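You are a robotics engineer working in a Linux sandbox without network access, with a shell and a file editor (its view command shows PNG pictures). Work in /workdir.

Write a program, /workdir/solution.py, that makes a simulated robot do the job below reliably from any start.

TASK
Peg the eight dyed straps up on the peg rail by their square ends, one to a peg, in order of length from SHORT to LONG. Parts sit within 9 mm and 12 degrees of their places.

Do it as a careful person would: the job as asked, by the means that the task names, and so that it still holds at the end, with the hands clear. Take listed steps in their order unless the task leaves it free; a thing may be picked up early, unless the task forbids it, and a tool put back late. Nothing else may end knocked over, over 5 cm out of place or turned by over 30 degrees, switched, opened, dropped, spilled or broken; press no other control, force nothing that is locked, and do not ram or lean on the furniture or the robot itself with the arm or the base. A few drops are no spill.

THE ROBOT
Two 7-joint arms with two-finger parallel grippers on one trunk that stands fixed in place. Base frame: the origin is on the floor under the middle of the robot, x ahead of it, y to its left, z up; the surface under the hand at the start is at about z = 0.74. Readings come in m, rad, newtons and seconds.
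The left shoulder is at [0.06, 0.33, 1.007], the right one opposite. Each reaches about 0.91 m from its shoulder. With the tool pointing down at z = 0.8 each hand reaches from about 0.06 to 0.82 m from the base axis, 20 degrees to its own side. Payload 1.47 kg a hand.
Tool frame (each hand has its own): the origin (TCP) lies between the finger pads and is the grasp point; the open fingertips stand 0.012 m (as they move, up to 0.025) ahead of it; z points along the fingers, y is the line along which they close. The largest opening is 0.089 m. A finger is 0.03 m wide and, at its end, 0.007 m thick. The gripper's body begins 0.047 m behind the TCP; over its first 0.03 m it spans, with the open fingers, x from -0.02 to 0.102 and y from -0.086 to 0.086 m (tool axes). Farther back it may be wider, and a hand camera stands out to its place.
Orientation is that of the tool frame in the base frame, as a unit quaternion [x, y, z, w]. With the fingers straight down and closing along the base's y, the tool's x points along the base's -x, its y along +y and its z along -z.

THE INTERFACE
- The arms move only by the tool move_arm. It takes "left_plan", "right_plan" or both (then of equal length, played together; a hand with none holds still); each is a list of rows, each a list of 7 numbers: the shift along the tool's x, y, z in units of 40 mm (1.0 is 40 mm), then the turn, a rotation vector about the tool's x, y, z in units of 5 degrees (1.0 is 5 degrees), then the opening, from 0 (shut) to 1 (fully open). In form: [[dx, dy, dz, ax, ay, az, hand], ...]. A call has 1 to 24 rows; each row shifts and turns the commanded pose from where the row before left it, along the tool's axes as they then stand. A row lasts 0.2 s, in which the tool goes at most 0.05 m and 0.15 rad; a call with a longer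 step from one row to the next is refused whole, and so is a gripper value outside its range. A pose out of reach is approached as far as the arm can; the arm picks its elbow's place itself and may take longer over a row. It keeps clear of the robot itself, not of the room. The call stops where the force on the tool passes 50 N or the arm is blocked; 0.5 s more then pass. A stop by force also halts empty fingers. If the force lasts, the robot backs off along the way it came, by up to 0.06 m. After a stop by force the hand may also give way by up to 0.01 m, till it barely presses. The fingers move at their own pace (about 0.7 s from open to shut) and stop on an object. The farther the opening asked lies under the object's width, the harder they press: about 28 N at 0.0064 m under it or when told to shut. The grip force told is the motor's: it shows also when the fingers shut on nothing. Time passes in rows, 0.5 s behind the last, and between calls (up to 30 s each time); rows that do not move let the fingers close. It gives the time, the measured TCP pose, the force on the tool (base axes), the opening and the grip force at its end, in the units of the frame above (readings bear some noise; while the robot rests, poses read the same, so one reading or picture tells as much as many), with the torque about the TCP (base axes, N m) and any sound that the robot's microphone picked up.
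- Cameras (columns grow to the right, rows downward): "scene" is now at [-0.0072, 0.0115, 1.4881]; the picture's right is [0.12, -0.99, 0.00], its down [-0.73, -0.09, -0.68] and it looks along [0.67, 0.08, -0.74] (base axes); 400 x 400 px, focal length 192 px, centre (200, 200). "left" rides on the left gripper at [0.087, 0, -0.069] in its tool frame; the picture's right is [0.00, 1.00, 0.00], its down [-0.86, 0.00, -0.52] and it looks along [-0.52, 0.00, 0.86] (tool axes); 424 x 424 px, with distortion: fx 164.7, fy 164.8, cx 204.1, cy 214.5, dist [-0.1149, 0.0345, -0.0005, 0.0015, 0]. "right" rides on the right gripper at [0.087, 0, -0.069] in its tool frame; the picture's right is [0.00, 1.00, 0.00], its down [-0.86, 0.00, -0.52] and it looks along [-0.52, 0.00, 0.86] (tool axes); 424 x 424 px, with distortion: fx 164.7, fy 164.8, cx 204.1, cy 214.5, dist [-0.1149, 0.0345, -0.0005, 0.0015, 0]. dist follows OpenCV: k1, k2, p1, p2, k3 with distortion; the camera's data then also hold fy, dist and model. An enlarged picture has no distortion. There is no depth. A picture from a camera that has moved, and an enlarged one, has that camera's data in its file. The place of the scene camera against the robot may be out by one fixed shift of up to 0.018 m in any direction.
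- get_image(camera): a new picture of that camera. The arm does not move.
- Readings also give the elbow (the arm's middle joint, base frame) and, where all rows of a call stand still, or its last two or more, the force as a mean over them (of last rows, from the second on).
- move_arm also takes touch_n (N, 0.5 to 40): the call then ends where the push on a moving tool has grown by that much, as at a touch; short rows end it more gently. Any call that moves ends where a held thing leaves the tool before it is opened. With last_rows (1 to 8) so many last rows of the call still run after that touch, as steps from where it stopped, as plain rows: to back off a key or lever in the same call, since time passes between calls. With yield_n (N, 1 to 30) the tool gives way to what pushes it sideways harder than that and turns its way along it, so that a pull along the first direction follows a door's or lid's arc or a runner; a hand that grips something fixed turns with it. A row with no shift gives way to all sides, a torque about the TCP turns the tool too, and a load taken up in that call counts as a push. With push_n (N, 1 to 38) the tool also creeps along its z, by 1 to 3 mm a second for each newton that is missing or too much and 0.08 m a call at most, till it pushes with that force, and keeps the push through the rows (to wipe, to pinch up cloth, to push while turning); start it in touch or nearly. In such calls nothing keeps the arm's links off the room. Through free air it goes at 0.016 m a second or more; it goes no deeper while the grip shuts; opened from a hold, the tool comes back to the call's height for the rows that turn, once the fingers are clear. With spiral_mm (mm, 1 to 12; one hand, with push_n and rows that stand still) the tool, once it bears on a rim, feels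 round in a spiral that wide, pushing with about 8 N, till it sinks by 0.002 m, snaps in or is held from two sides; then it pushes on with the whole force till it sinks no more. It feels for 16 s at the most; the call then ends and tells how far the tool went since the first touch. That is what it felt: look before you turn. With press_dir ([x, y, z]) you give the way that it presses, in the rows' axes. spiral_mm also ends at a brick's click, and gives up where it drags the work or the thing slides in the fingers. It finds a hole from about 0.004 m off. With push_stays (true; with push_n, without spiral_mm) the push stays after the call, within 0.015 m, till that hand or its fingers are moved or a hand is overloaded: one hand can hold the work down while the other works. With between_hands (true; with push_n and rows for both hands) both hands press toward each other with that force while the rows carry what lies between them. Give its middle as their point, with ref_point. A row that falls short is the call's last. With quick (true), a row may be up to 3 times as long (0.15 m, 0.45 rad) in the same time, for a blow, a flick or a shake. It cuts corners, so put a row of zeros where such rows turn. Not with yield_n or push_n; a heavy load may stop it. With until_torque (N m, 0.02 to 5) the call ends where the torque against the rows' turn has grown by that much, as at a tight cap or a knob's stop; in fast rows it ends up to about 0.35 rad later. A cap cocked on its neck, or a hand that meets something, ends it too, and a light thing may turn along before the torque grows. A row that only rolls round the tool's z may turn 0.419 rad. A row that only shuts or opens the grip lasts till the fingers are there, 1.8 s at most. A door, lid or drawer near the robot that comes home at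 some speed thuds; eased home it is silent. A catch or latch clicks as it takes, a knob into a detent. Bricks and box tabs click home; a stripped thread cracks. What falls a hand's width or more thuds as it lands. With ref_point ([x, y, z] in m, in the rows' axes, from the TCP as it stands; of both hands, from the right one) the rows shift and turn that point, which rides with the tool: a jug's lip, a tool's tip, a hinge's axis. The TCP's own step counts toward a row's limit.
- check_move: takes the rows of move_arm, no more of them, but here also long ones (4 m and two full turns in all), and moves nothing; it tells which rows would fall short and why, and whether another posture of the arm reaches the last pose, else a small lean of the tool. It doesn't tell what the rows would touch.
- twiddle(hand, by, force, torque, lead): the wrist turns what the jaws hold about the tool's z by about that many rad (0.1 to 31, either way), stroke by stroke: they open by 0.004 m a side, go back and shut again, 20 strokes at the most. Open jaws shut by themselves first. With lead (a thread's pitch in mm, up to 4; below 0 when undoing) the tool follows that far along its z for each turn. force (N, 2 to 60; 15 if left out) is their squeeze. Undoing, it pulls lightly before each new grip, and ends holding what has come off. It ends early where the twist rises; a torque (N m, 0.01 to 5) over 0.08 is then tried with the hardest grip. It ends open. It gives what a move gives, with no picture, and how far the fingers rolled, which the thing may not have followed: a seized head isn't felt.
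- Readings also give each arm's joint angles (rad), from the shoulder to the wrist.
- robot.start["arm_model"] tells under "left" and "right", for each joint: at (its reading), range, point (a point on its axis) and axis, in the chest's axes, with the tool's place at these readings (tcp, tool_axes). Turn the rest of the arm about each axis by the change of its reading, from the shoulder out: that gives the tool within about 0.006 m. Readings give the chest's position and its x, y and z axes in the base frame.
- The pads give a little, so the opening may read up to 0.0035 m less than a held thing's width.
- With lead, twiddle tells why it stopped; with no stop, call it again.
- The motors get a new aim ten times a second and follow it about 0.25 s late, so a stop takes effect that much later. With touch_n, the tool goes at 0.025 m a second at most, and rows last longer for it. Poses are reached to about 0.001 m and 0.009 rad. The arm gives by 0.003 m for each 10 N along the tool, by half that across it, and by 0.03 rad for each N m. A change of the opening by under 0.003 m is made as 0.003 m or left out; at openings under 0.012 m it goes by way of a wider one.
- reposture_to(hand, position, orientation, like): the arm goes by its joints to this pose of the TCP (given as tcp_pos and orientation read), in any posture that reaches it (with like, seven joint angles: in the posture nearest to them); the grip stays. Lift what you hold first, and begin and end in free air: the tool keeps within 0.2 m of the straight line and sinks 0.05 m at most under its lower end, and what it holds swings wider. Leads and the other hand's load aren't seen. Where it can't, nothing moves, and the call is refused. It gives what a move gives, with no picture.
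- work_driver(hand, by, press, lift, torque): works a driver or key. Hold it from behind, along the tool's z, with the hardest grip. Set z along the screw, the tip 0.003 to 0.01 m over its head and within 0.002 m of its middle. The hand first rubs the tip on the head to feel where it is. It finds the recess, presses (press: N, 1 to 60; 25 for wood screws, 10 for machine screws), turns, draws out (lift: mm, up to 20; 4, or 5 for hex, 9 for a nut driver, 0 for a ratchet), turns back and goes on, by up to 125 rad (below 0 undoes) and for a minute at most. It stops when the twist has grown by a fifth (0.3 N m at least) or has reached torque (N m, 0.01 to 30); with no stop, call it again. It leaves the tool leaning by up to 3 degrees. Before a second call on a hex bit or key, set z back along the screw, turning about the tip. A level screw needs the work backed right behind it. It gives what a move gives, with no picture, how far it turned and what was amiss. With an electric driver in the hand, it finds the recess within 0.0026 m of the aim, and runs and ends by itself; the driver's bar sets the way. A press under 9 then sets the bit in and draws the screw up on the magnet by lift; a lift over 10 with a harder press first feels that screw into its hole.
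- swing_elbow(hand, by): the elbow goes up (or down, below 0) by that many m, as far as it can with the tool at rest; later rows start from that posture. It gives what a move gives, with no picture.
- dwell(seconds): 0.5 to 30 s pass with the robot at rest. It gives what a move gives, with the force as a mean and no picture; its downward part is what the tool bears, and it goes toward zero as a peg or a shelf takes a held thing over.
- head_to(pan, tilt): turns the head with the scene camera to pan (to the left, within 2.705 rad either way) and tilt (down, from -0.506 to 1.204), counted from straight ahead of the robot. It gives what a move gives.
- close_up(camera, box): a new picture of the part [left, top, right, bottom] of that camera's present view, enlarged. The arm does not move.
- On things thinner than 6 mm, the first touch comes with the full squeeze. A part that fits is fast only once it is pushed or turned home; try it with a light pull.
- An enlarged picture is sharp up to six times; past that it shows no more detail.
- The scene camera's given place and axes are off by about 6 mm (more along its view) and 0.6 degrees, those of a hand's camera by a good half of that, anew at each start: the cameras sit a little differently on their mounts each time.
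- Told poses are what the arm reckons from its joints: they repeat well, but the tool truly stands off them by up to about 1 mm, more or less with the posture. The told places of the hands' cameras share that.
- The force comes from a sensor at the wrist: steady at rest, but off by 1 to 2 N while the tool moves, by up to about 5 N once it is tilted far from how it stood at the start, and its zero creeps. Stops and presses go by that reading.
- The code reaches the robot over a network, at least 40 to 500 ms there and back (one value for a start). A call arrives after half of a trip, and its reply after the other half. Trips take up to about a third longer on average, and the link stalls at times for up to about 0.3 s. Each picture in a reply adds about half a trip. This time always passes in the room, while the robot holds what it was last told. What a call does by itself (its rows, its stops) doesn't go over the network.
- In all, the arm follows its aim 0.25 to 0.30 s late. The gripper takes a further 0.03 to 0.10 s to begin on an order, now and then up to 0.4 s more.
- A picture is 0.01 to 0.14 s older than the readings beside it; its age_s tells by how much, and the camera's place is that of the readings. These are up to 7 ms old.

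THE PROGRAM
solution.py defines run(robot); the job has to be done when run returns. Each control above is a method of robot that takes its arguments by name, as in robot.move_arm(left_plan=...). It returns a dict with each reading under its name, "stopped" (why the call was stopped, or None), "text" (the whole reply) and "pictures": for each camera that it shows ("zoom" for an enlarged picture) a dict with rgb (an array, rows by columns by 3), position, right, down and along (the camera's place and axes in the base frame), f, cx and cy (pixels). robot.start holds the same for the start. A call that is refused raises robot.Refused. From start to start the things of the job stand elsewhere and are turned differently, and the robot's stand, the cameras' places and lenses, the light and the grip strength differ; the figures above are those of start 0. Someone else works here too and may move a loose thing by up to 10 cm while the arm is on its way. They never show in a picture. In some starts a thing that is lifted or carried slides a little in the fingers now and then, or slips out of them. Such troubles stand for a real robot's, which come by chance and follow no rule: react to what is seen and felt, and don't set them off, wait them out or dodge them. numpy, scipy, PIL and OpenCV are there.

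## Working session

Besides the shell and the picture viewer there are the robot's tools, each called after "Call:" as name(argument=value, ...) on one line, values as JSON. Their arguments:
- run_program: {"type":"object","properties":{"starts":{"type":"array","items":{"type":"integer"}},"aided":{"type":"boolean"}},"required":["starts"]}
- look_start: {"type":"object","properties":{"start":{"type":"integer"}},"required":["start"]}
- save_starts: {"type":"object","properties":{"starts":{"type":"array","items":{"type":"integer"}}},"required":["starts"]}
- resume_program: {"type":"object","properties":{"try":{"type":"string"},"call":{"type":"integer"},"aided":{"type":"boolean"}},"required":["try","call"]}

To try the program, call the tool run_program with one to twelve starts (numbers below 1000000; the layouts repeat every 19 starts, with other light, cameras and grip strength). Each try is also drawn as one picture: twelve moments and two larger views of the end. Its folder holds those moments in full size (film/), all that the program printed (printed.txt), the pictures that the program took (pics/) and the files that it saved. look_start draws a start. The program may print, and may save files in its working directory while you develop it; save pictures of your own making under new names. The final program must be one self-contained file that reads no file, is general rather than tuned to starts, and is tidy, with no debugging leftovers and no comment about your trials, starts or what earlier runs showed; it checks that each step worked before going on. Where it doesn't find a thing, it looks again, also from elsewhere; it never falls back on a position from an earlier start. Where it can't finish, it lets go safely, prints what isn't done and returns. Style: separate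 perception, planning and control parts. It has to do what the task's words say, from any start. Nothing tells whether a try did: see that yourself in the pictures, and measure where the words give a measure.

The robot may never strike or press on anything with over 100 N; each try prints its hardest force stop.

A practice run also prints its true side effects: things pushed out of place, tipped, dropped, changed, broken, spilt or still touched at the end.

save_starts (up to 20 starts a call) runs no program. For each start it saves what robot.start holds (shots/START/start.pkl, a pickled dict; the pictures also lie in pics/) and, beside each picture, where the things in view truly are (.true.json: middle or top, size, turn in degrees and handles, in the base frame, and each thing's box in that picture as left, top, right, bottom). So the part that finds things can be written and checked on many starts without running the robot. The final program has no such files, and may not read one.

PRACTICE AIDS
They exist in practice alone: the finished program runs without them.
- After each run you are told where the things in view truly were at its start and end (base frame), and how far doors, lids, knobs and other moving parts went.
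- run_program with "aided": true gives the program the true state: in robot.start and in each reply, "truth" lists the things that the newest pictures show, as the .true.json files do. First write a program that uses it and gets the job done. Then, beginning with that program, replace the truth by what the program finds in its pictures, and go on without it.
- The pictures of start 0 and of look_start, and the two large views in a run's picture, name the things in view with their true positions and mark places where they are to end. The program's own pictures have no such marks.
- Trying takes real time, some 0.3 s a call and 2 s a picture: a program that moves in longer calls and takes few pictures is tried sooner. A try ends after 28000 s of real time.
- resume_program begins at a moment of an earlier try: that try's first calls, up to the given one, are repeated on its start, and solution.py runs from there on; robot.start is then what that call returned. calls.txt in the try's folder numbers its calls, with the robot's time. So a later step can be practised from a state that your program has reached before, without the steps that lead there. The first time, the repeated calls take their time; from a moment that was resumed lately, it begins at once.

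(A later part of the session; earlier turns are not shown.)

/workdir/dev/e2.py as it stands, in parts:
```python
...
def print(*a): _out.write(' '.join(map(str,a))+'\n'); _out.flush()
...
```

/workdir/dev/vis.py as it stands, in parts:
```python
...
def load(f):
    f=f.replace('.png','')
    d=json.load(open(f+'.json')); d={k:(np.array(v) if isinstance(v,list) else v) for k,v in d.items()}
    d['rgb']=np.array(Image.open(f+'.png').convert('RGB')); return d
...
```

View /workdir/pics/m.png

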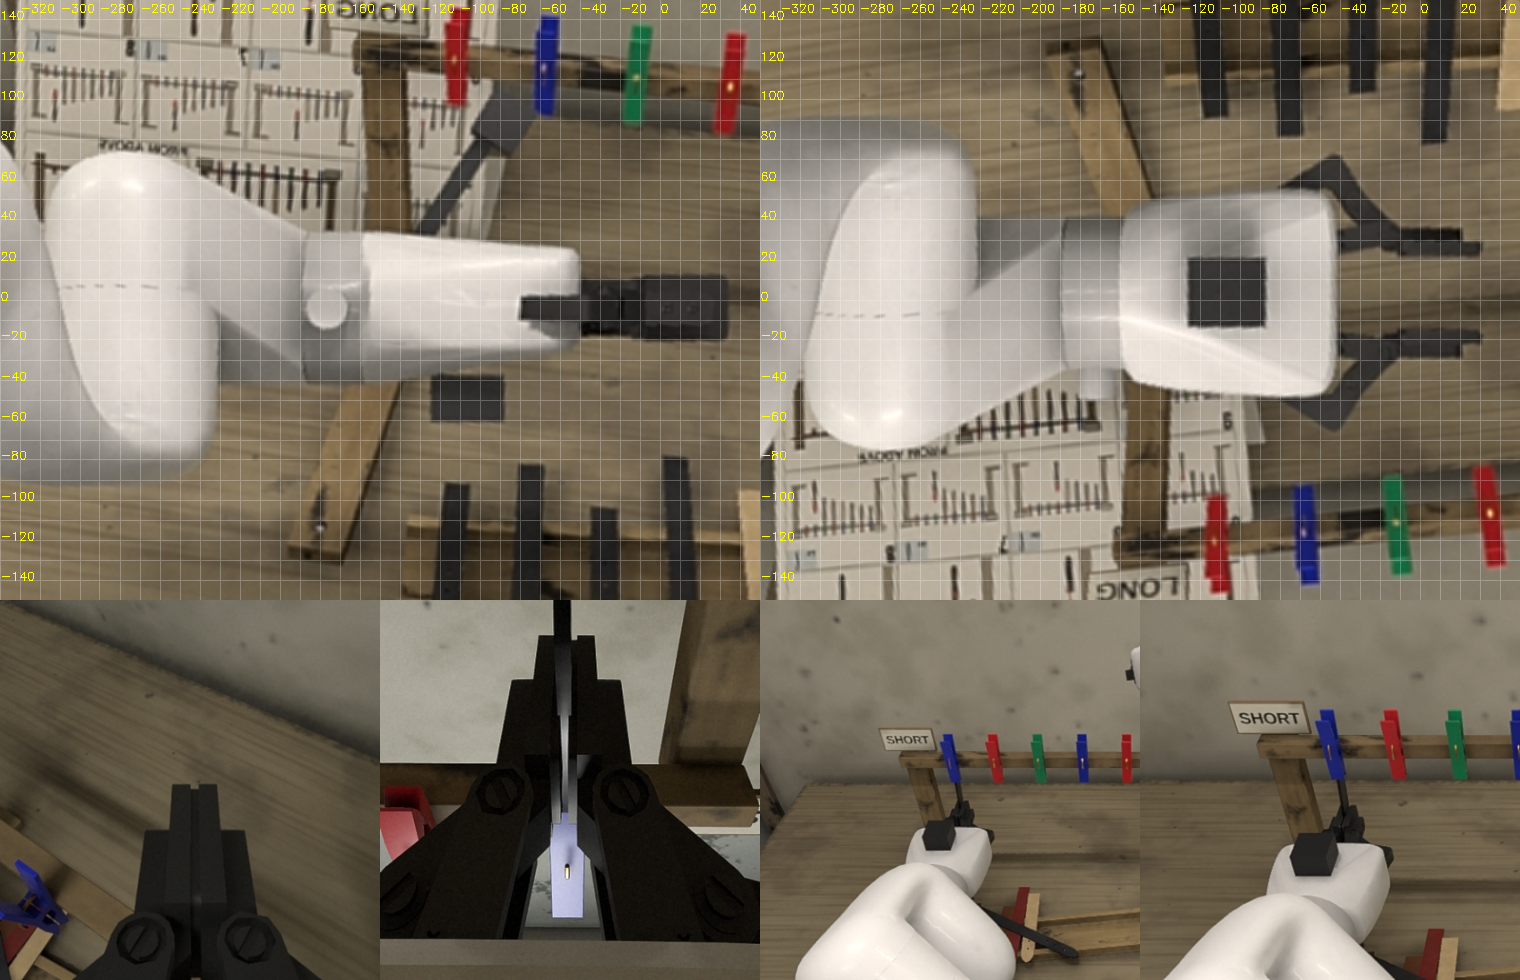

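```bash
cd /workdir && ls . dev runs pics | head -150 && cat dev/base.py dev/kin.py
```

```text
.:
dev
pics
runs
shots
solution.py
start0

dev:
base.py
e1.py
e2.py
kin.py
lib0.py
mont.py
sumtr.py
t1.py
t2.py
t3.py
t4.py
truth.py
vis.py

pics:
all_scene.png
m.png
m2.png

runs:
002_start0
003_start18
004_start18
005_start18
006_start18
007_start18
008_start11
008_start3
009_start11
009_start3
010_start3
011_start11
import numpy as np, cv2, pickle
from scipy.spatial.transform import Rotation as Rot

def frame(z, y):
    z=np.array(z,float); z/=np.linalg.norm(z)
    y=np.array(y,float); y-=z*(y@z); y/=np.linalg.norm(y)
    return np.column_stack([np.cross(y,z),y,z])
DOWN=frame([0,0,-1],[0,1,0])
def pitched(deg, yaw=0):
    a=np.radians(deg)
    return Rot.from_euler('z',yaw,degrees=True).as_matrix()@frame([np.sin(a),0,-np.cos(a)],[0,1,0])

class Ctl:
    def __init__(s, robot):
        s.r=robot; s.last=robot.start
        s.cmd={h:s.pose(h) for h in ('left','right')}
        s.open={h:min(1,robot.start[h+'_grip_width']/0.089) for h in ('left','right')}
    def pose(s,h):
        return np.array(s.last[h+'_tcp_pos']), Rot.from_quat(s.last[h+'_orientation']).as_matrix()
    def rows(s,h,p,R,g=None,v=0.04,w=0.12,n=None,start=None):
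        p0,R0=start or s.cmd[h]
        rv=Rot.from_matrix(R0.T@R).as_rotvec()
        if n is None: n=max(1,int(np.ceil(max(np.linalg.norm(p-p0)/v,np.linalg.norm(rv)/w))))
        out=[]
        for i in range(n):
            Ri=R0@Rot.from_rotvec(rv*i/n).as_matrix()
            out.append([*(Ri.T@(p-p0)/n/0.04),*(np.degrees(rv/n)/5),s.open[h] if g is None else g])
        return [[float(x) for x in r] for r in out]
    def go(s,h,p,R=None,g=None,v=0.04,w=0.12,**k):
        p=np.array(p,float)
        if R is None: R=s.cmd[h][1]
        if g is not None: s.open[h]=g/0.089
        rows=s.rows(h,p,R,None,v,w)
        for i in range(0,len(rows),24):
            s.last=s.r.move_arm(**{h+'_plan':rows[i:i+24]},**k)
            if s.last['stopped']: break
        s.cmd[h]=s.pose(h) if s.last['stopped'] else (p,R)
        s.rep(h,p,R)
        return s.last
    def rep(s,h,p=None,R=None):
        q,Q=s.pose(h); L=s.last
        e='' if p is None else f'err {np.round((q-p)*1000,1)} {np.degrees(Rot.from_matrix(Q.T@R).magnitude()):.2f}'
        print(f"t{L['time']:.1f}",h,q,e,'F',L[h+'_contact_force'],'T',L[h+'_ft_torque'],'w',L[h+'_grip_width'],L[h+'_finger_force'],'q',L[h+'_joint angles'],L['stopped'])
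    def grip(s,h,g):
        s.open[h]=g/0.089
        s.last=s.r.move_arm(**{h+'_plan':[[0,0,0,0,0,0,s.open[h]]]})
        s.rep(h)

CAM_T=np.array([0.087,0,-0.069])
CAM_R=np.column_stack([[0,1,0],[-0.857,0,-0.515],[-0.515,0,0.857]])
def campose(pos,target,down):
    a=np.array(target,float)-pos; C=frame(a,down)
    R=Rot.from_matrix(C@CAM_R.T).as_matrix()
    return np.array(pos)-R@CAM_T,R

def skew(a):
    return np.array([[0,-a[2],a[1]],[a[2],0,-a[0]],[-a[1],a[0],0]])
class Kin:
    def __init__(s,start,h):
        m=start['arm_model'][h]; o=np.array(start['chest position'])
        s.at=np.array(m['at']); s.lo,s.hi=np.array(m['range']).T
        s.pt=np.array(m['point'])+o; s.ax=np.array(m['axis']); s.ax/=np.linalg.norm(s.ax,axis=1)[:,None]
        s.tcp=np.array(m['tcp'])+o; s.R0=Rot.from_matrix(np.array(m['tool_axes']).T).as_matrix()
        s.K=[skew(a) for a in s.ax]; s.K2=[k@k for k in s.K]
    def fk(s,q):
        q=np.atleast_2d(q); n=len(q)
        R=np.tile(np.eye(3),(n,1,1)); t=np.zeros((n,3)); P=np.zeros((n,7,3)); A=np.zeros((n,7,3))
        for i in range(7):
            P[:,i]=R@s.pt[i]+t; A[:,i]=R@s.ax[i]; d=(q[:,i]-s.at[i])[:,None,None]
            R=R@(np.eye(3)+np.sin(d)*s.K[i]+(1-np.cos(d))*s.K2[i]); t=P[:,i]-R@s.pt[i]
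        return R@s.tcp+t,R@s.R0,P,A
    def ik(s,p,R,q,it=40,m=0.15):
        q=np.atleast_2d(np.array(q,float)); lo,hi=s.lo+m,s.hi-m; q=np.clip(q,lo,hi)
        for k in range(it):
            x,X,P,A=s.fk(q)
            e=np.c_[p-x,0.3*Rot.from_matrix(R@X.transpose(0,2,1)).as_rotvec()]
            J=np.concatenate([np.cross(A,x[:,None]-P),0.3*A],2)
            for _ in range(2):
                d=(J@np.linalg.solve(J.transpose(0,2,1)@J+(1e-6+0.02*(e*e).sum(1))[:,None,None]*np.eye(6),e[...,None]))[...,0]
                J=J*~(((q<=lo)&(d<0))|((q>=hi)&(d>0)))[...,None]
            q=np.clip(q+d*np.minimum(1,0.5/(1e-9+abs(d).max(1)))[:,None],lo,hi)
        return q,np.linalg.norm(e,axis=1)
    def best(s,p,R,near,n=200):
        rng=np.random.default_rng(0)
        q,e=s.ik(p,R,np.vstack([near,rng.uniform([-1.5,-1,-1.5,0.5,-2.8,0,-2.8],[2,1.4,1.5,2.8,2.8,2,2.8],(n,7))]))
        q=q[e<2e-4]; q=q[s.fk(q)[2][:,3,2]>1.0]
        mar=np.minimum(q-s.lo,s.hi-q)
        c=np.linalg.norm(q-near,axis=1)+10*(np.clip(0.6-mar,0,1)**2).sum(1)
        return q[c.argmin()]
```

```bash
cd /workdir && cat dev/e1.py dev/e2.py dev/vis.py dev/truth.py dev/mont.py
```

```text
import sys
_out=open('trace.txt','w')
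def print(*a): _out.write(' '.join(map(str,a))+'\n'); _out.flush()
import json
def run(robot):
    c=Ctl(robot); log={}
    def shot(cam,box=None):
        r=robot.close_up(camera=cam,box=box) if box else robot.get_image(camera=cam)
        return r
    def keep(tag,r):
        log[tag]=r
    def strap(r,L):
        for t in r['truth']:
            if 'size' in t and 'dyed' in t['name'] and abs(max(t['size'])-L)<0.004: return t
    def zoom(h,lo=(62,60),n=284): return shot(h,[lo[0],lo[1],lo[0]+n,lo[1]+n])
    park={'left':[0.33,0.45,1.1],'right':[0.33,-0.45,1.1]}
    log['start']=robot.start
    for h in park: c.go(h,park[h],DOWN)
    robot.head_to(pan=0,tilt=0.85)
    r=shot('scene',[90,90,310,310]); keep('scene',r)
    t=[t for t in r['truth']+robot.start['truth'] if 'pivot' in t][0]; k='first second third fourth fifth sixth seventh eighth'.split().index(t['name'].split()[0])
    X=t['pivot'][0]; pegs=[[X,t['pivot'][1]-0.06*(j-k),1.025] for j in range(8)]; log['pegs']=pegs
    print('pegs',pegs)
    for h,k in (('left',1),('right',6)):
        c.go(h,[X-0.10,pegs[k][1]+(0.03 if k>3 else -0.03),1.08],pitched(60),g=0.036)
        keep('cal_'+h,zoom(h,(134,205),140))
        keep('peg_'+h,zoom(h))
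        c.go(h,park[h],DOWN)
    cur=None
    try:
      for i,L in enumerate(np.arange(0.11,0.22,0.015)):
        r=shot('scene',[90,90,310,310]); t=strap(r,L)
        if t is None:
            c.go(cur,park[cur],DOWN); r=shot('scene',[90,90,310,310]); t=strap(r,L)
        keep(f'{i}scene',r)
        h='left' if pegs[i][1]+t['centre'][1]>0 else 'right'
        print('=====',i,h,t)
        if cur and cur!=h: c.go(cur,park[cur],DOWN)
        cur=h
        def grasp(t):
            R=pitched(0,t['yaw']+90); u=-R[:,0]
            g=np.array(t['centre'])+u*0.01; g[2]=np.mean(t['foot_top_z'])
            ph=float(np.clip(np.degrees(np.arcsin(np.clip((g[0]+0.11-X)/0.25,0,1))),0,30))
            return g,pitched(ph,t['yaw']+90),ph
        g,R,ph=grasp(t)
        c.go(h,[min(g[0],X-0.13),g[1],0.90],R,g=0.036)
        c.go(h,g+[0,0,0.07]-R[:,2]*0.012,R)
        r=zoom(h); keep(f'{i}hover',r); t2=strap(r,L)
        if t2['centre']!=t['centre']:
            print('MOVED',t,t2); g,R,ph=grasp(t2); c.go(h,g+[0,0,0.07]-R[:,2]*0.012,R)
        c.go(h,g+[0,0,0.02]-R[:,2]*0.012,R)
        dz=0.0125+0.015*np.sin(np.radians(ph))-0.024*(1-np.cos(np.radians(ph)))
        c.go(h,g-R[:,2]*dz/np.cos(np.radians(ph)),R,touch_n=6)
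        c.grip(h,0)
        p,Q=c.pose(h); u=-R[:,0]*[1,1,0]; u/=np.linalg.norm(u)
        E=Q.T@(g+u*(L/2-0.01)-p)
        c.go(h,p+[0,0,0.03],R,v=0.02)
        e=np.array([min(X-0.05,g[0]+L/2),g[1],0.80]); c.go(h,e-R@E,R)
        R=pitched(ph+45); e=np.array([X-0.05,(g[1]+pegs[i][1])/2,0.97]); c.go(h,e-R@E,R)
        R=pitched(ph+90); e=np.array([X-0.04,pegs[i][1],1.0]); c.go(h,e-R@E,R)
        r=zoom(h,(62,70)); keep(f'{i}held',r); print('  held',strap(r,L))
        if c.last[h+'_grip_width']<0.01:
            print('LOST'); c.go(h,park[h],DOWN,g=0.036); keep(f'{i}lost',shot('scene',[90,90,310,310])); continue
        e=np.array([X+0.0015,pegs[i][1],0.984]); c.go(h,e-[0.025,0,0]-R@E,R); c.go(h,e-R@E,R,v=0.02)
        r=zoom(h,(134,225),140); keep(f'{i}under',r); print('  under',strap(r,L))
        c.go(h,e+[0,0,0.018]-R@E,R,v=0.001,touch_n=4)
        p=c.cmd[h][0]; c.cmd[h]=(p,R)
        c.go(h,p+[-0.002,0,0.002],R)
        for k in (6,9,12,17):
            c.go(h,p+[-0.002,0,k/1000],R,v=0.002)
        r=zoom(h,(134,225),140); keep(f'{i}in',r); print('  in',strap(r,L))
        c.grip(h,0.036)
        c.cmd[h]=c.pose(h)
        c.go(h,c.cmd[h][0]-[0.06,0,0],R,v=0.02)
        r=zoom(h,(62,70)); keep(f'{i}hung',r); print('  hung',strap(r,L))
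        c.go(h,c.cmd[h][0]+[-0.04,0,0.0],pitched(45))
      c.go(cur,park[cur],DOWN)
      keep('end',shot('scene',[90,90,310,310]))
    finally:
        pickle.dump(log,open('log.pkl','wb'))
_out=open('trace.txt','w')
def print(*a): _out.write(' '.join(map(str,a))+'\n'); _out.flush()
def run(robot):
    c=Ctl(robot); K={h:Kin(robot.start,h) for h in ('left','right')}; log={}
    def jgo(h,p,R,step=0.5):
        p=np.array(p,float); q0=np.array(c.last[h+'_joint angles']); q1=K[h].best(p,R,q0)
        n=int(np.ceil(abs(q1-q0).max()/step))
        for i in range(1,n+1):
            q=q0+(q1-q0)*i/n; x,X=K[h].fk(q)[:2]
            try:
                c.last=robot.reposture_to(hand=h,position=x[0].tolist(),orientation=Rot.from_matrix(X[0]).as_quat().tolist(),like=q.tolist())
            except robot.Refused as e: print('refused',e); continue
            print('  like',np.round(q,2),'dq',np.round(abs(q-c.last[h+'_joint angles']).max(),3),c.last['time'])
        c.cmd[h]=(p,R); c.rep(h,p,R)
    def zs(P,n=100):
        d=robot.start['pictures']['scene']; v=np.array(P)-d['position']; u=np.array([v@d['right'],v@d['down']])/(v@d['along'])*d['f']+200
        return robot.close_up(camera='scene',box=[int(u[0]-n/2),int(u[1]-n/2),int(u[0]+n/2),int(u[1]+n/2)])
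    jgo('left',[0.33,0.45,1.1],DOWN)
    c.grip('right',0.036)
    cam=robot.start['pictures']['scene']['position']; M=np.array([0.5,-0.1,1.05]); v=M-cam; v/=np.linalg.norm(v); z=np.cross([0,0,1],v); z/=np.linalg.norm(z)
    for k,y in enumerate((v,np.cross(z,v))):
        R=frame(z,y); jgo('right',M+z*0.1,R,1.5); log[k]=(c.pose('right'),zs(M,140))
    X,Y=0.78,0.26
    RB=pitched(73,39)@np.diag([-1,-1,1.]); tip=np.array([X-0.0115,Y,1.056])-RB@[0,0.006,0.025]
    c.grip('right',0)
    jgo('right',[0.5,-0.25,1.15],RB,1.0)
    R=pitched(0,-7); g=np.array([0.586,-0.022,0.7595])-R[:,0]*0.01
    c.grip('left',0.036)
    jgo('left',g+[0,0,0.08],R,0.7)
    c.go('left',g+[0,0,0.012],R,v=0.015); c.grip('left',0); c.go('left',g+[0,0,0.08],R,v=0.02)
    E=np.array([-0.045,0,0.012]); R=pitched(90)
    jgo('left',np.array([X-0.06,Y,0.984])-R@E,R,0.7)
    c.go('left',np.array([X-0.003,Y,0.984])-R@E,R,v=0.02)
    jgo('right',tip-[0.04,0,0],RB,0.7)
    print(robot.check_move(right_plan=c.rows('right',tip+[0.012,0,0],RB,v=0.004))['text'])
    for dx in (-0.01,-0.004,-0.002,0,0.002,0.004,0.006,0.008,0.01,0.012):
        c.go('right',tip+[dx,0,0],RB,v=0.005)
    robot.close_up(camera='right',box=[134,165,274,305]); robot.close_up(camera='left',box=[134,225,274,365]); zs([X-0.05,Y,1.0])
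    c.go('left',np.array([X-0.003,Y,1.012])-R@E,R,v=0.003,touch_n=8)
    zs([X-0.05,Y,1.0],70)
    c.go('right',tip+[-0.03,0,0],RB,v=0.005); c.rep('left')
    c.grip('left',0.036); c.go('left',np.array([X-0.06,Y,1.012])-R@E,R,v=0.02)
    robot.get_image(camera='left')
    pickle.dump(log,open('log.pkl','wb'))
import json,numpy as np,cv2
from PIL import Image
def load(f):
    f=f.replace('.png','')
    d=json.load(open(f+'.json')); d={k:(np.array(v) if isinstance(v,list) else v) for k,v in d.items()}
    d['rgb']=np.array(Image.open(f+'.png').convert('RGB')); return d
def proj(d,P):
    q=(P-d['position'])@np.column_stack([d['right'],d['down'],d['along']])
    x=q[...,0]/q[...,2]; y=q[...,1]/q[...,2]
    if 'dist' in d:
        k1,k2,p1,p2,k3=d['dist']; r=x*x+y*y; k=1+k1*r+k2*r*r+k3*r**3
        x,y=x*k+2*p1*x*y+p2*(r+2*x*x),y*k+p1*(r+2*y*y)+2*p2*x*y
    return np.stack([d['f']*x+d['cx'],d.get('fy',d['f'])*y+d['cy']],-1)
def rect(d,o,u,v,ur,vr,res,grid=0.005):
    a=np.arange(ur[0],ur[1],res); b=np.arange(vr[1],vr[0],-res)
    P=np.array(o)+a[None,:,None]*np.array(u)+b[:,None,None]*np.array(v)
    m=(proj(d,P)-0.5).astype(np.float32)
    im=cv2.remap(d['rgb'],m[...,0],m[...,1],cv2.INTER_CUBIC)
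    if grid:
        g=im.copy()
        for t in np.arange(np.ceil(ur[0]/grid),ur[1]/grid):
            c=int((t*grid-ur[0])/res); cv2.line(g,(c,0),(c,len(b)),(255,255,255),1)
            if t%2==0: cv2.putText(im,f'{t*grid*1000:.0f}',(c,12),0,0.4,(255,255,0)); cv2.putText(g,f'{t*grid*1000:.0f}',(c,12),0,0.4,(255,255,0))
        for t in np.arange(np.ceil(vr[0]/grid),vr[1]/grid):
            c=int((vr[1]-t*grid)/res); cv2.line(g,(0,c),(len(a),c),(255,255,255),1)
            if t%2==0: cv2.putText(im,f'{t*grid*1000:.0f}',(0,c),0,0.4,(255,255,0)); cv2.putText(g,f'{t*grid*1000:.0f}',(0,c),0,0.4,(255,255,0))
        im=cv2.addWeighted(im,0.75,g,0.25,0)
    return im
import json,glob,pickle,sys
def truth(s):
    T={}
    for f in glob.glob(f'/workdir/shots/{s}/pics/*.true.json'):
        for t in json.load(open(f))['things']:
            T[(t['name'],tuple(t.get('centre',t.get('top',[]))))]=t
    return list(T.values())
if __name__=='__main__':
  for s in range(19):
    T=truth(s)
    d=pickle.load(open(f'/workdir/shots/{s}/start.pkl','rb'))
    print('==',s,d['left_tcp_pos'],d['right_tcp_pos'],d['chest position'],d['head pan, tilt'])
    for t in sorted([t for t in T if 'strap' in t['name']],key=lambda t:-t['centre'][1]): print('  ',t['name'][:8],t['centre'],t['size'],t['yaw'],t['foot_top_z'])
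    P=sorted([t for t in T if 'peg' in t['name']],key=lambda t:-t['centre'][1])
    for t in (P[0],P[-1]): print('  ',len(P),t['name'],t['centre'],t['pivot'],t['axis'],t['shut_open'])
    for t in T:
        if 'peg' not in t['name'] and 'strap' not in t['name']: print('  OTHER',t)
import sys
from PIL import Image, ImageDraw
out=sys.argv[1]; cols=int(sys.argv[2]); S=int(sys.argv[3]); fs=sys.argv[4:]
W=Image.new('RGB',(cols*S,((len(fs)-1)//cols+1)*S))
for i,f in enumerate(fs):
    im=Image.open(f).convert('RGB'); k=S/max(im.size); im=im.resize((int(im.size[0]*k),int(im.size[1]*k)),Image.LANCZOS)
    ImageDraw.Draw(im).text((3,3),'/'.join(f.split('/')[-3:]),fill=(255,255,0))
    W.paste(im,((i%cols)*S,(i//cols)*S))
W.save(out)
```

```bash
cd /workdir && ls runs/010_start3 runs/010_start3/film runs/011_start11 runs/011_start11/* | head -80; cat runs/011_start11/trace.txt | cut -c1-260; python3 -c "
import pickle
d=pickle.load(open('shots/0/start.pkl','rb'))
print(d.keys()); print(d['arm_model']); print(d['text'])"
```

```text
runs/011_start11/calls.txt
runs/011_start11/film.png
runs/011_start11/log.pkl
runs/011_start11/printed.txt
runs/011_start11/solution.py
runs/011_start11/trace.txt

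runs/010_start3:
calls.txt
film
film.png
log.pkl
pics
printed.txt
solution.py
trace.txt

runs/010_start3/film:
00_0s.png
01_20s.png
02_38s.png
03_65s.png
04_83s.png
05_103s.png
06_125s.png
07_147s.png
08_172s.png
09_214s.png
10_256s.png
11_295s.png

runs/011_start11:
calls.txt
film
film.png
log.pkl
pics
printed.txt
solution.py
trace.txt

runs/011_start11/film:
00_0s.png
01_7s.png
02_13s.png
03_18s.png
04_24s.png
05_31s.png
06_37s.png
07_43s.png
08_48s.png
09_53s.png
10_59s.png
11_61s.png

runs/011_start11/pics:
000_left.json
000_left.png
000_right.json
000_right.png
000_scene.json
000_scene.png
007_zoom.json
007_zoom.png
011_zoom.json
011_zoom.png
047_zoom.json
047_zoom.png
048_zoom.json
048_zoom.png
050_zoom.json
050_zoom.png
052_zoom.json
052_zoom.png
057_left.json
057_left.png
  like [ 1.23 -0.94 -0.57  2.04 -0.52  1.9  -2.46] dq 0.026 2.1
  like [ 1.29 -1.3  -0.68  2.1  -0.78  2.11 -2.54] dq 0.032 3.4
t3.4 left [0.3301 0.4495 1.0993] err [ 0.1 -0.5 -0.7] 0.26 F [0.2, 0.1, -0.1] T [-0.01, 0.02, 0.0] w 0.089 0.1 q [1.258, -1.278, -0.689, 2.105, -0.77, 2.077, -2.56] None
t4.7 right [ 0.3741 -0.1155  1.1921]  F [0.0, -0.1, 0.2] T [0.03, 0.0, 0.0] w 0.0358 0.1 q [0.888, -0.251, -0.23, 1.642, -0.058, 1.745, -2.485] None
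  like [ 0.77 -0.08 -0.32  1.96  0.93  1.52 -2.09] dq 0.052 6.8
  like [ 0.65  0.09 -0.4   2.27  1.92  1.29 -1.69] dq 0.038 9.2
t9.2 right [ 0.5197 -0.0023  1.0495] err [ 0.4 -0.4 -0.5] 0.09 F [-0.2, 0.0, 0.2] T [-0.01, 0.0, -0.06] w 0.0358 0.1 q [0.682, 0.098, -0.438, 2.272, 1.92, 1.293, -1.691] None
  like [ 0.67  0.1  -0.43  2.27  1.92  1.29 -0.91] dq 0.02 11.3
  like [ 0.66  0.09 -0.41  2.27  1.92  1.29 -0.12] dq 0.038 13.1
t13.1 right [ 0.5197 -0.0019  1.05  ] err [ 0.4 -0.   0. ] 0.25 F [-0.1, -0.1, 0.3] T [-0.02, 0.01, -0.03] w 0.0358 0.1 q [0.623, 0.094, -0.375, 2.272, 1.92, 1.29, -0.126] None
t14.8 right [ 0.5197 -0.0018  1.0498]  F [-0.2, 0.0, 0.5] T [-0.04, 0.01, -0.05] w 0.0 22.3 q [0.623, 0.094, -0.375, 2.272, 1.92, 1.29, -0.127] None
  like [ 0.4  -0.29 -0.26  2.42  1.68  0.92 -0.92] dq 0.006 16.7
  like [ 0.19 -0.67 -0.15  2.56  1.43  0.56 -1.72] dq 0.01 18.5
t18.5 right [ 0.4998 -0.2507  1.1493] err [-0.2 -0.7 -0.7] 0.26 F [0.1, 0.0, 0.1] T [0.01, 0.03, 0.0] w 0.0 22.9 q [0.195, -0.67, -0.162, 2.562, 1.435, 0.55, -1.726] None
t20.6 left [0.3302 0.4497 1.0999]  F [-0.1, 0.1, -0.1] T [-0.01, -0.02, 0.01] w 0.0358 0.0 q [1.257, -1.274, -0.689, 2.105, -0.771, 2.077, -2.562] None
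  like [ 0.95 -0.6  -0.34  1.86 -0.6   1.74 -2.55] dq 0.018 22.4
  like [ 0.64  0.07  0.    1.62 -0.44  1.4  -2.54] dq 0.057 24.2
  like [ 0.34  0.74  0.35  1.38 -0.27  1.06 -2.53] dq 0.009 26.1
t26.1 left [ 0.5957 -0.0232  0.8384] err [-0.2  0.  -1.1] 0.40 F [-0.1, 0.3, -0.2] T [-0.04, -0.02, 0.0] w 0.0358 0.1 q [0.335, 0.744, 0.349, 1.389, -0.274, 1.054, -2.525] None
t27.8 left [ 0.5963 -0.023   0.7705] err [ 0.4  0.2 -1. ] 0.28 F [-0.4, 0.5, 0.1] T [-0.07, -0.05, 0.0] w 0.0358 0.0 q [0.342, 0.852, 0.33, 1.41, -0.307, 0.935, -2.51] None
t29.1 left [ 0.5962 -0.0232  0.7719]  F [-0.2, 0.0, 0.0] T [0.0, -0.03, 0.01] w 0.0189 27.5 q [0.342, 0.848, 0.33, 1.41, -0.307, 0.937, -2.51] None
t30.6 left [ 0.5955 -0.0231  0.8392] err [-0.4  0.1 -0.3] 0.28 F [0.1, 0.0, -0.5] T [-0.01, 0.01, 0.0] w 0.0189 28.2 q [0.326, 0.749, 0.363, 1.382, -0.279, 1.065, -2.525] None
  like [ 0.48  0.84  0.04  1.57 -0.14  0.51 -2.5 ] dq 0.294 32.1
  like [ 0.62  0.93 -0.29  1.76  0.   -0.05 -2.47] dq 0.561 33.6
  like [ 0.77  1.02 -0.61  1.95  0.14 -0.61 -2.44] dq 0.647 35.2
  like [ 0.92  1.11 -0.94  2.14  0.28 -1.17 -2.41] dq 0.006 37.4
t37.4 left [0.7081 0.2598 0.9389] err [ 0.1 -0.2 -0.1] 0.18 F [-1.7, 0.4, -2.3] T [-0.08, -0.35, -0.08] w 0.0029 24.4 q [0.929, 1.107, -0.941, 2.142, 0.279, -1.168, -2.409] None
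t38.9 left [0.7647 0.2594 0.938 ] err [-0.3 -0.6 -1. ] 0.23 F [-2.1, 0.6, -3.7] T [-0.07, -0.31, -0.08] w 0.0029 25.3 q [0.831, 1.185, -0.941, 1.908, 0.267, -1.045, -2.398] None
  like [ 0.46 -0.11 -0.23  2.01  1.33  0.36 -1.41] dq 0.045 40.6
  like [ 0.73  0.46 -0.3   1.46  1.23  0.17 -1.1 ] dq 0.038 42.2
refused it found no way there; nothing moved
t42.2 right [ 7.5260e-01 -8.0000e-04  1.1438e+00] err [  46.5 -250.4   80.5] 9.36 F [0.3, 0.1, 0.0] T [0.0, 0.04, -0.01] w 0.0 23.1 q [0.702, 0.45, -0.26, 1.466, 1.196, 0.159, -1.084] None
every row is in reach
t44.7 right [ 0.7825 -0.0039  1.1407] err [  46.4 -253.5   77.4] 9.32 F [0.0, 0.1, 0.2] T [-0.01, 0.04, -0.03] w 0.0 22.7 q [0.658, 0.548, -0.269, 1.337, 1.169, 0.213, -1.042] None
t45.8 right [ 0.7889 -0.0047  1.1403] err [  46.8 -254.3   77. ] 9.32 F [-0.1, -0.1, 0.6] T [-0.03, 0.06, -0.03] w 0.0 22.2 q [0.649, 0.571, -0.274, 1.307, 1.159, 0.225, -1.028] None
t46.6 right [ 0.7907 -0.0051  1.1404] err [  46.6 -254.7   77.1] 9.27 F [0.2, 0.1, 0.3] T [-0.01, 0.04, -0.02] w 0.0 23.0 q [0.646, 0.576, -0.274, 1.297, 1.159, 0.229, -1.026] None
t47.5 right [ 0.7923 -0.0058  1.1401] err [  46.2 -255.4   76.8] 9.32 F [-0.2, -0.1, 0.3] T [0.0, 0.05, -0.02] w 0.0 22.5 q [0.644, 0.581, -0.274, 1.292, 1.155, 0.232, -1.023] None
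t48.5 right [ 0.7947 -0.0053  1.1389] err [  46.6 -254.9   75.6] 9.32 F [-0.2, -0.1, 0.2] T [0.01, 0.03, -0.02] w 0.0 22.6 q [0.641, 0.592, -0.276, 1.278, 1.154, 0.236, -1.018] None
t49.4 right [ 0.7967 -0.0063  1.1392] err [  46.6 -255.9   75.9] 9.32 F [-0.1, 0.1, 0.3] T [-0.01, 0.05, -0.03] w 0.0 23.1 q [0.635, 0.599, -0.276, 1.269, 1.152, 0.241, -1.016] None
t50.3 right [ 0.7991 -0.0061  1.1395] err [  47.  -255.7   76.2] 9.32 F [-0.2, 0.0, 0.1] T [0.01, 0.01, -0.03] w 0.0 22.7 q [0.634, 0.606, -0.278, 1.257, 1.148, 0.246, -1.009] None
t51.2 right [ 0.8011 -0.0063  1.1391] err [  47.  -255.9   75.8] 9.32 F [-0.1, -0.2, 0.3] T [0.0, 0.04, 0.01] w 0.0 22.8 q [0.63, 0.614, -0.279, 1.246, 1.143, 0.25, -1.004] None
t52.1 right [ 0.8027 -0.007   1.1385] err [  46.6 -256.6   75.2] 9.32 F [0.0, -0.1, 0.1] T [0.01, 0.03, -0.01] w 0.0 23.4 q [0.627, 0.62, -0.279, 1.241, 1.145, 0.251, -1.005] None
t53.0 right [ 0.8048 -0.0069  1.1381] err [  46.7 -256.5   74.8] 9.32 F [-0.2, -0.1, 0.0] T [0.02, 0.0, -0.01] w 0.0 22.9 q [0.625, 0.628, -0.281, 1.229, 1.141, 0.257, -0.998] None
t55.3 left [0.7644 0.2598 0.938 ] err [ -0.6  -0.2 -29. ] 0.34 F [-1.0, 0.6, -8.3] T [-0.06, -0.24, -0.1] w 0.0029 24.4 q [0.833, 1.185, -0.944, 1.911, 0.264, -1.045, -2.395] stopped in row 4 (left hand): the force on the tool changed by as much as was asked; 
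t58.2 right [ 0.7629 -0.0021  1.1419] err [  46.8 -251.7   78.6] 9.32 F [0.1, 0.1, 0.4] T [0.0, 0.07, -0.02] w 0.0 22.8 q [0.67, 0.482, -0.237, 1.426, 1.182, 0.168, -1.073] None
t58.2 left [0.7647 0.2598 0.938 ]  F [-1.9, 0.4, -2.5] T [-0.07, -0.33, -0.08] w 0.0029 24.9 q [0.831, 1.192, -0.942, 1.904, 0.274, -1.051, -2.396] None
t59.3 left [0.7647 0.2598 0.938 ]  F [-2.0, 0.5, -2.2] T [-0.07, -0.34, -0.09] w 0.0358 0.1 q [0.831, 1.192, -0.942, 1.904, 0.274, -1.049, -2.396] None
t60.8 left [0.7086 0.2602 0.9672] err [0.6 0.2 0.2] 0.16 F [-1.6, 0.5, -2.3] T [-0.07, -0.35, -0.08] w 0.0358 0.1 q [0.962, 1.049, -0.997, 2.168, 0.232, -1.138, -2.402] None
dict_keys(['stopped', 'text', 'time', 'left_tcp_pos', 'left_orientation', 'left_contact_force', 'left_ft_torque', 'left_grip_width', 'left_finger_force', 'left_joint angles', 'left_elbow', 'right_tcp_pos', 'right_orientation', 'right_contact_force', 'right_ft_torque', 'right_grip_width', 'right_finger_force', 'right_joint angles', 'right_elbow', 'chest position', 'chest axes', 'head pan, tilt', 'pictures', 'arm_model'])
{'left': {'at': [1.07006, -0.47054, -0.38589, 1.81532, -0.17488, 1.76505, -2.45393], 'range': [[-3.05433, 3.05433], [-2.02458, 2.05949], [-3.05433, 3.05433], [-0.05236, 3.15905], [-3.05433, 3.05433], [-1.65806, 3.10669], [-3.05433, 3.05433]], 'point': [[0.06, 0.33, 0.0], [0.06, 0.33, 0.0], [-0.0038, 0.4465, 0.2611], [0.0344, 0.418, 0.2832], [0.2911, 0.2241, 0.4238], [0.2911, 0.2241, 0.4238], [0.3497, 0.1758, 0.3267]], 'axis': [[0.0, 0.0, -1.0], [0.8772, 0.4801, 0.0], [0.2177, -0.3978, -0.8913], [0.6517, 0.7391, -0.1707], [-0.7577, 0.6238, -0.1918], [0.6356, 0.772, 0.0001], [0.0009, -0.0009, 1.0]], 'slides': [False, False, False, False, False, False, False], 'tcp': [0.3496, 0.176, 0.1769], 'tool_axes': [[-1.0, 0.001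, 0.0009], [0.001, 1.0, 0.0009], [-0.0009, 0.0009, -1.0]]}, 'right': {'at': [0.81856, -0.23719, -0.15568, 1.74952, -0.03473, 1.62804, -2.47418], 'range': [[-3.05433, 3.05433], [-2.02458, 2.05949], [-3.05433, 3.05433], [-0.05236, 3.15905], [-3.05433, 3.05433], [-1.65806, 3.10669], [-3.05433, 3.05433]], 'point': [[0.06, -0.33, 0.0], [0.06, -0.33, 0.0], [0.0129, -0.3803, 0.2848], [0.0533, -0.349, 0.297], [0.3208, -0.1429, 0.3934], [0.3208, -0.1429, 0.3934], [0.3804, -0.096, 0.2962]], 'axis': [[0.0, 0.0, 1.0], [-0.7301, 0.6833, 0.0], [-0.1606, -0.1716, 0.972], [-0.6182, 0.7851, 0.0365], [0.7857, 0.6161, 0.0556], [-0.6171, 0.7869, 0.0017], [-0.0024, 0.0004, -1.0]], 'slides': [False, False, False, False, False, False, False], 'tcp': [0.38, -0.0959, 0.1464], 'tool_axes': [[-1.0, 0.0023, 0.0024], [0.0023, 1.0, 0.0004], [-0.0024, 0.0004, -1.0]]}}
time: 0.0
left_tcp_pos: [0.3496, 0.1757, 1.1839]
left_orientation: [0.001, 1.0, 0.001, -0.001]
left_contact_force: [0.0, 0.0, 0.0]
left_ft_torque: [0.0, 0.0, 0.0]
left_grip_width: 0.0888
left_finger_force: 0.1
left_joint angles: [1.07, -0.471, -0.386, 1.815, -0.175, 1.765, -2.454]
left_elbow: [0.034, 0.4179, 1.2899]
right_tcp_pos: [0.3801, -0.096, 1.1533]
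right_orientation: [0.001, 1.0, 0.0, -0.001]
right_contact_force: [0.0, 0.0, 0.0]
right_ft_torque: [0.0, 0.0, 0.0]
right_grip_width: 0.0888
right_finger_force: 0.0
right_joint angles: [0.819, -0.237, -0.155, 1.749, -0.035, 1.628, -2.475]
right_elbow: [0.053, -0.3489, 1.304]
chest position: [-0.0001, 0.0002, 1.0068]
chest axes: [[1.0, -0.0002, 0.0], [0.0002, 1.0, 0.0], [0.0, 0.0, 1.0]]
head pan, tilt: [0.122, 0.827]
```

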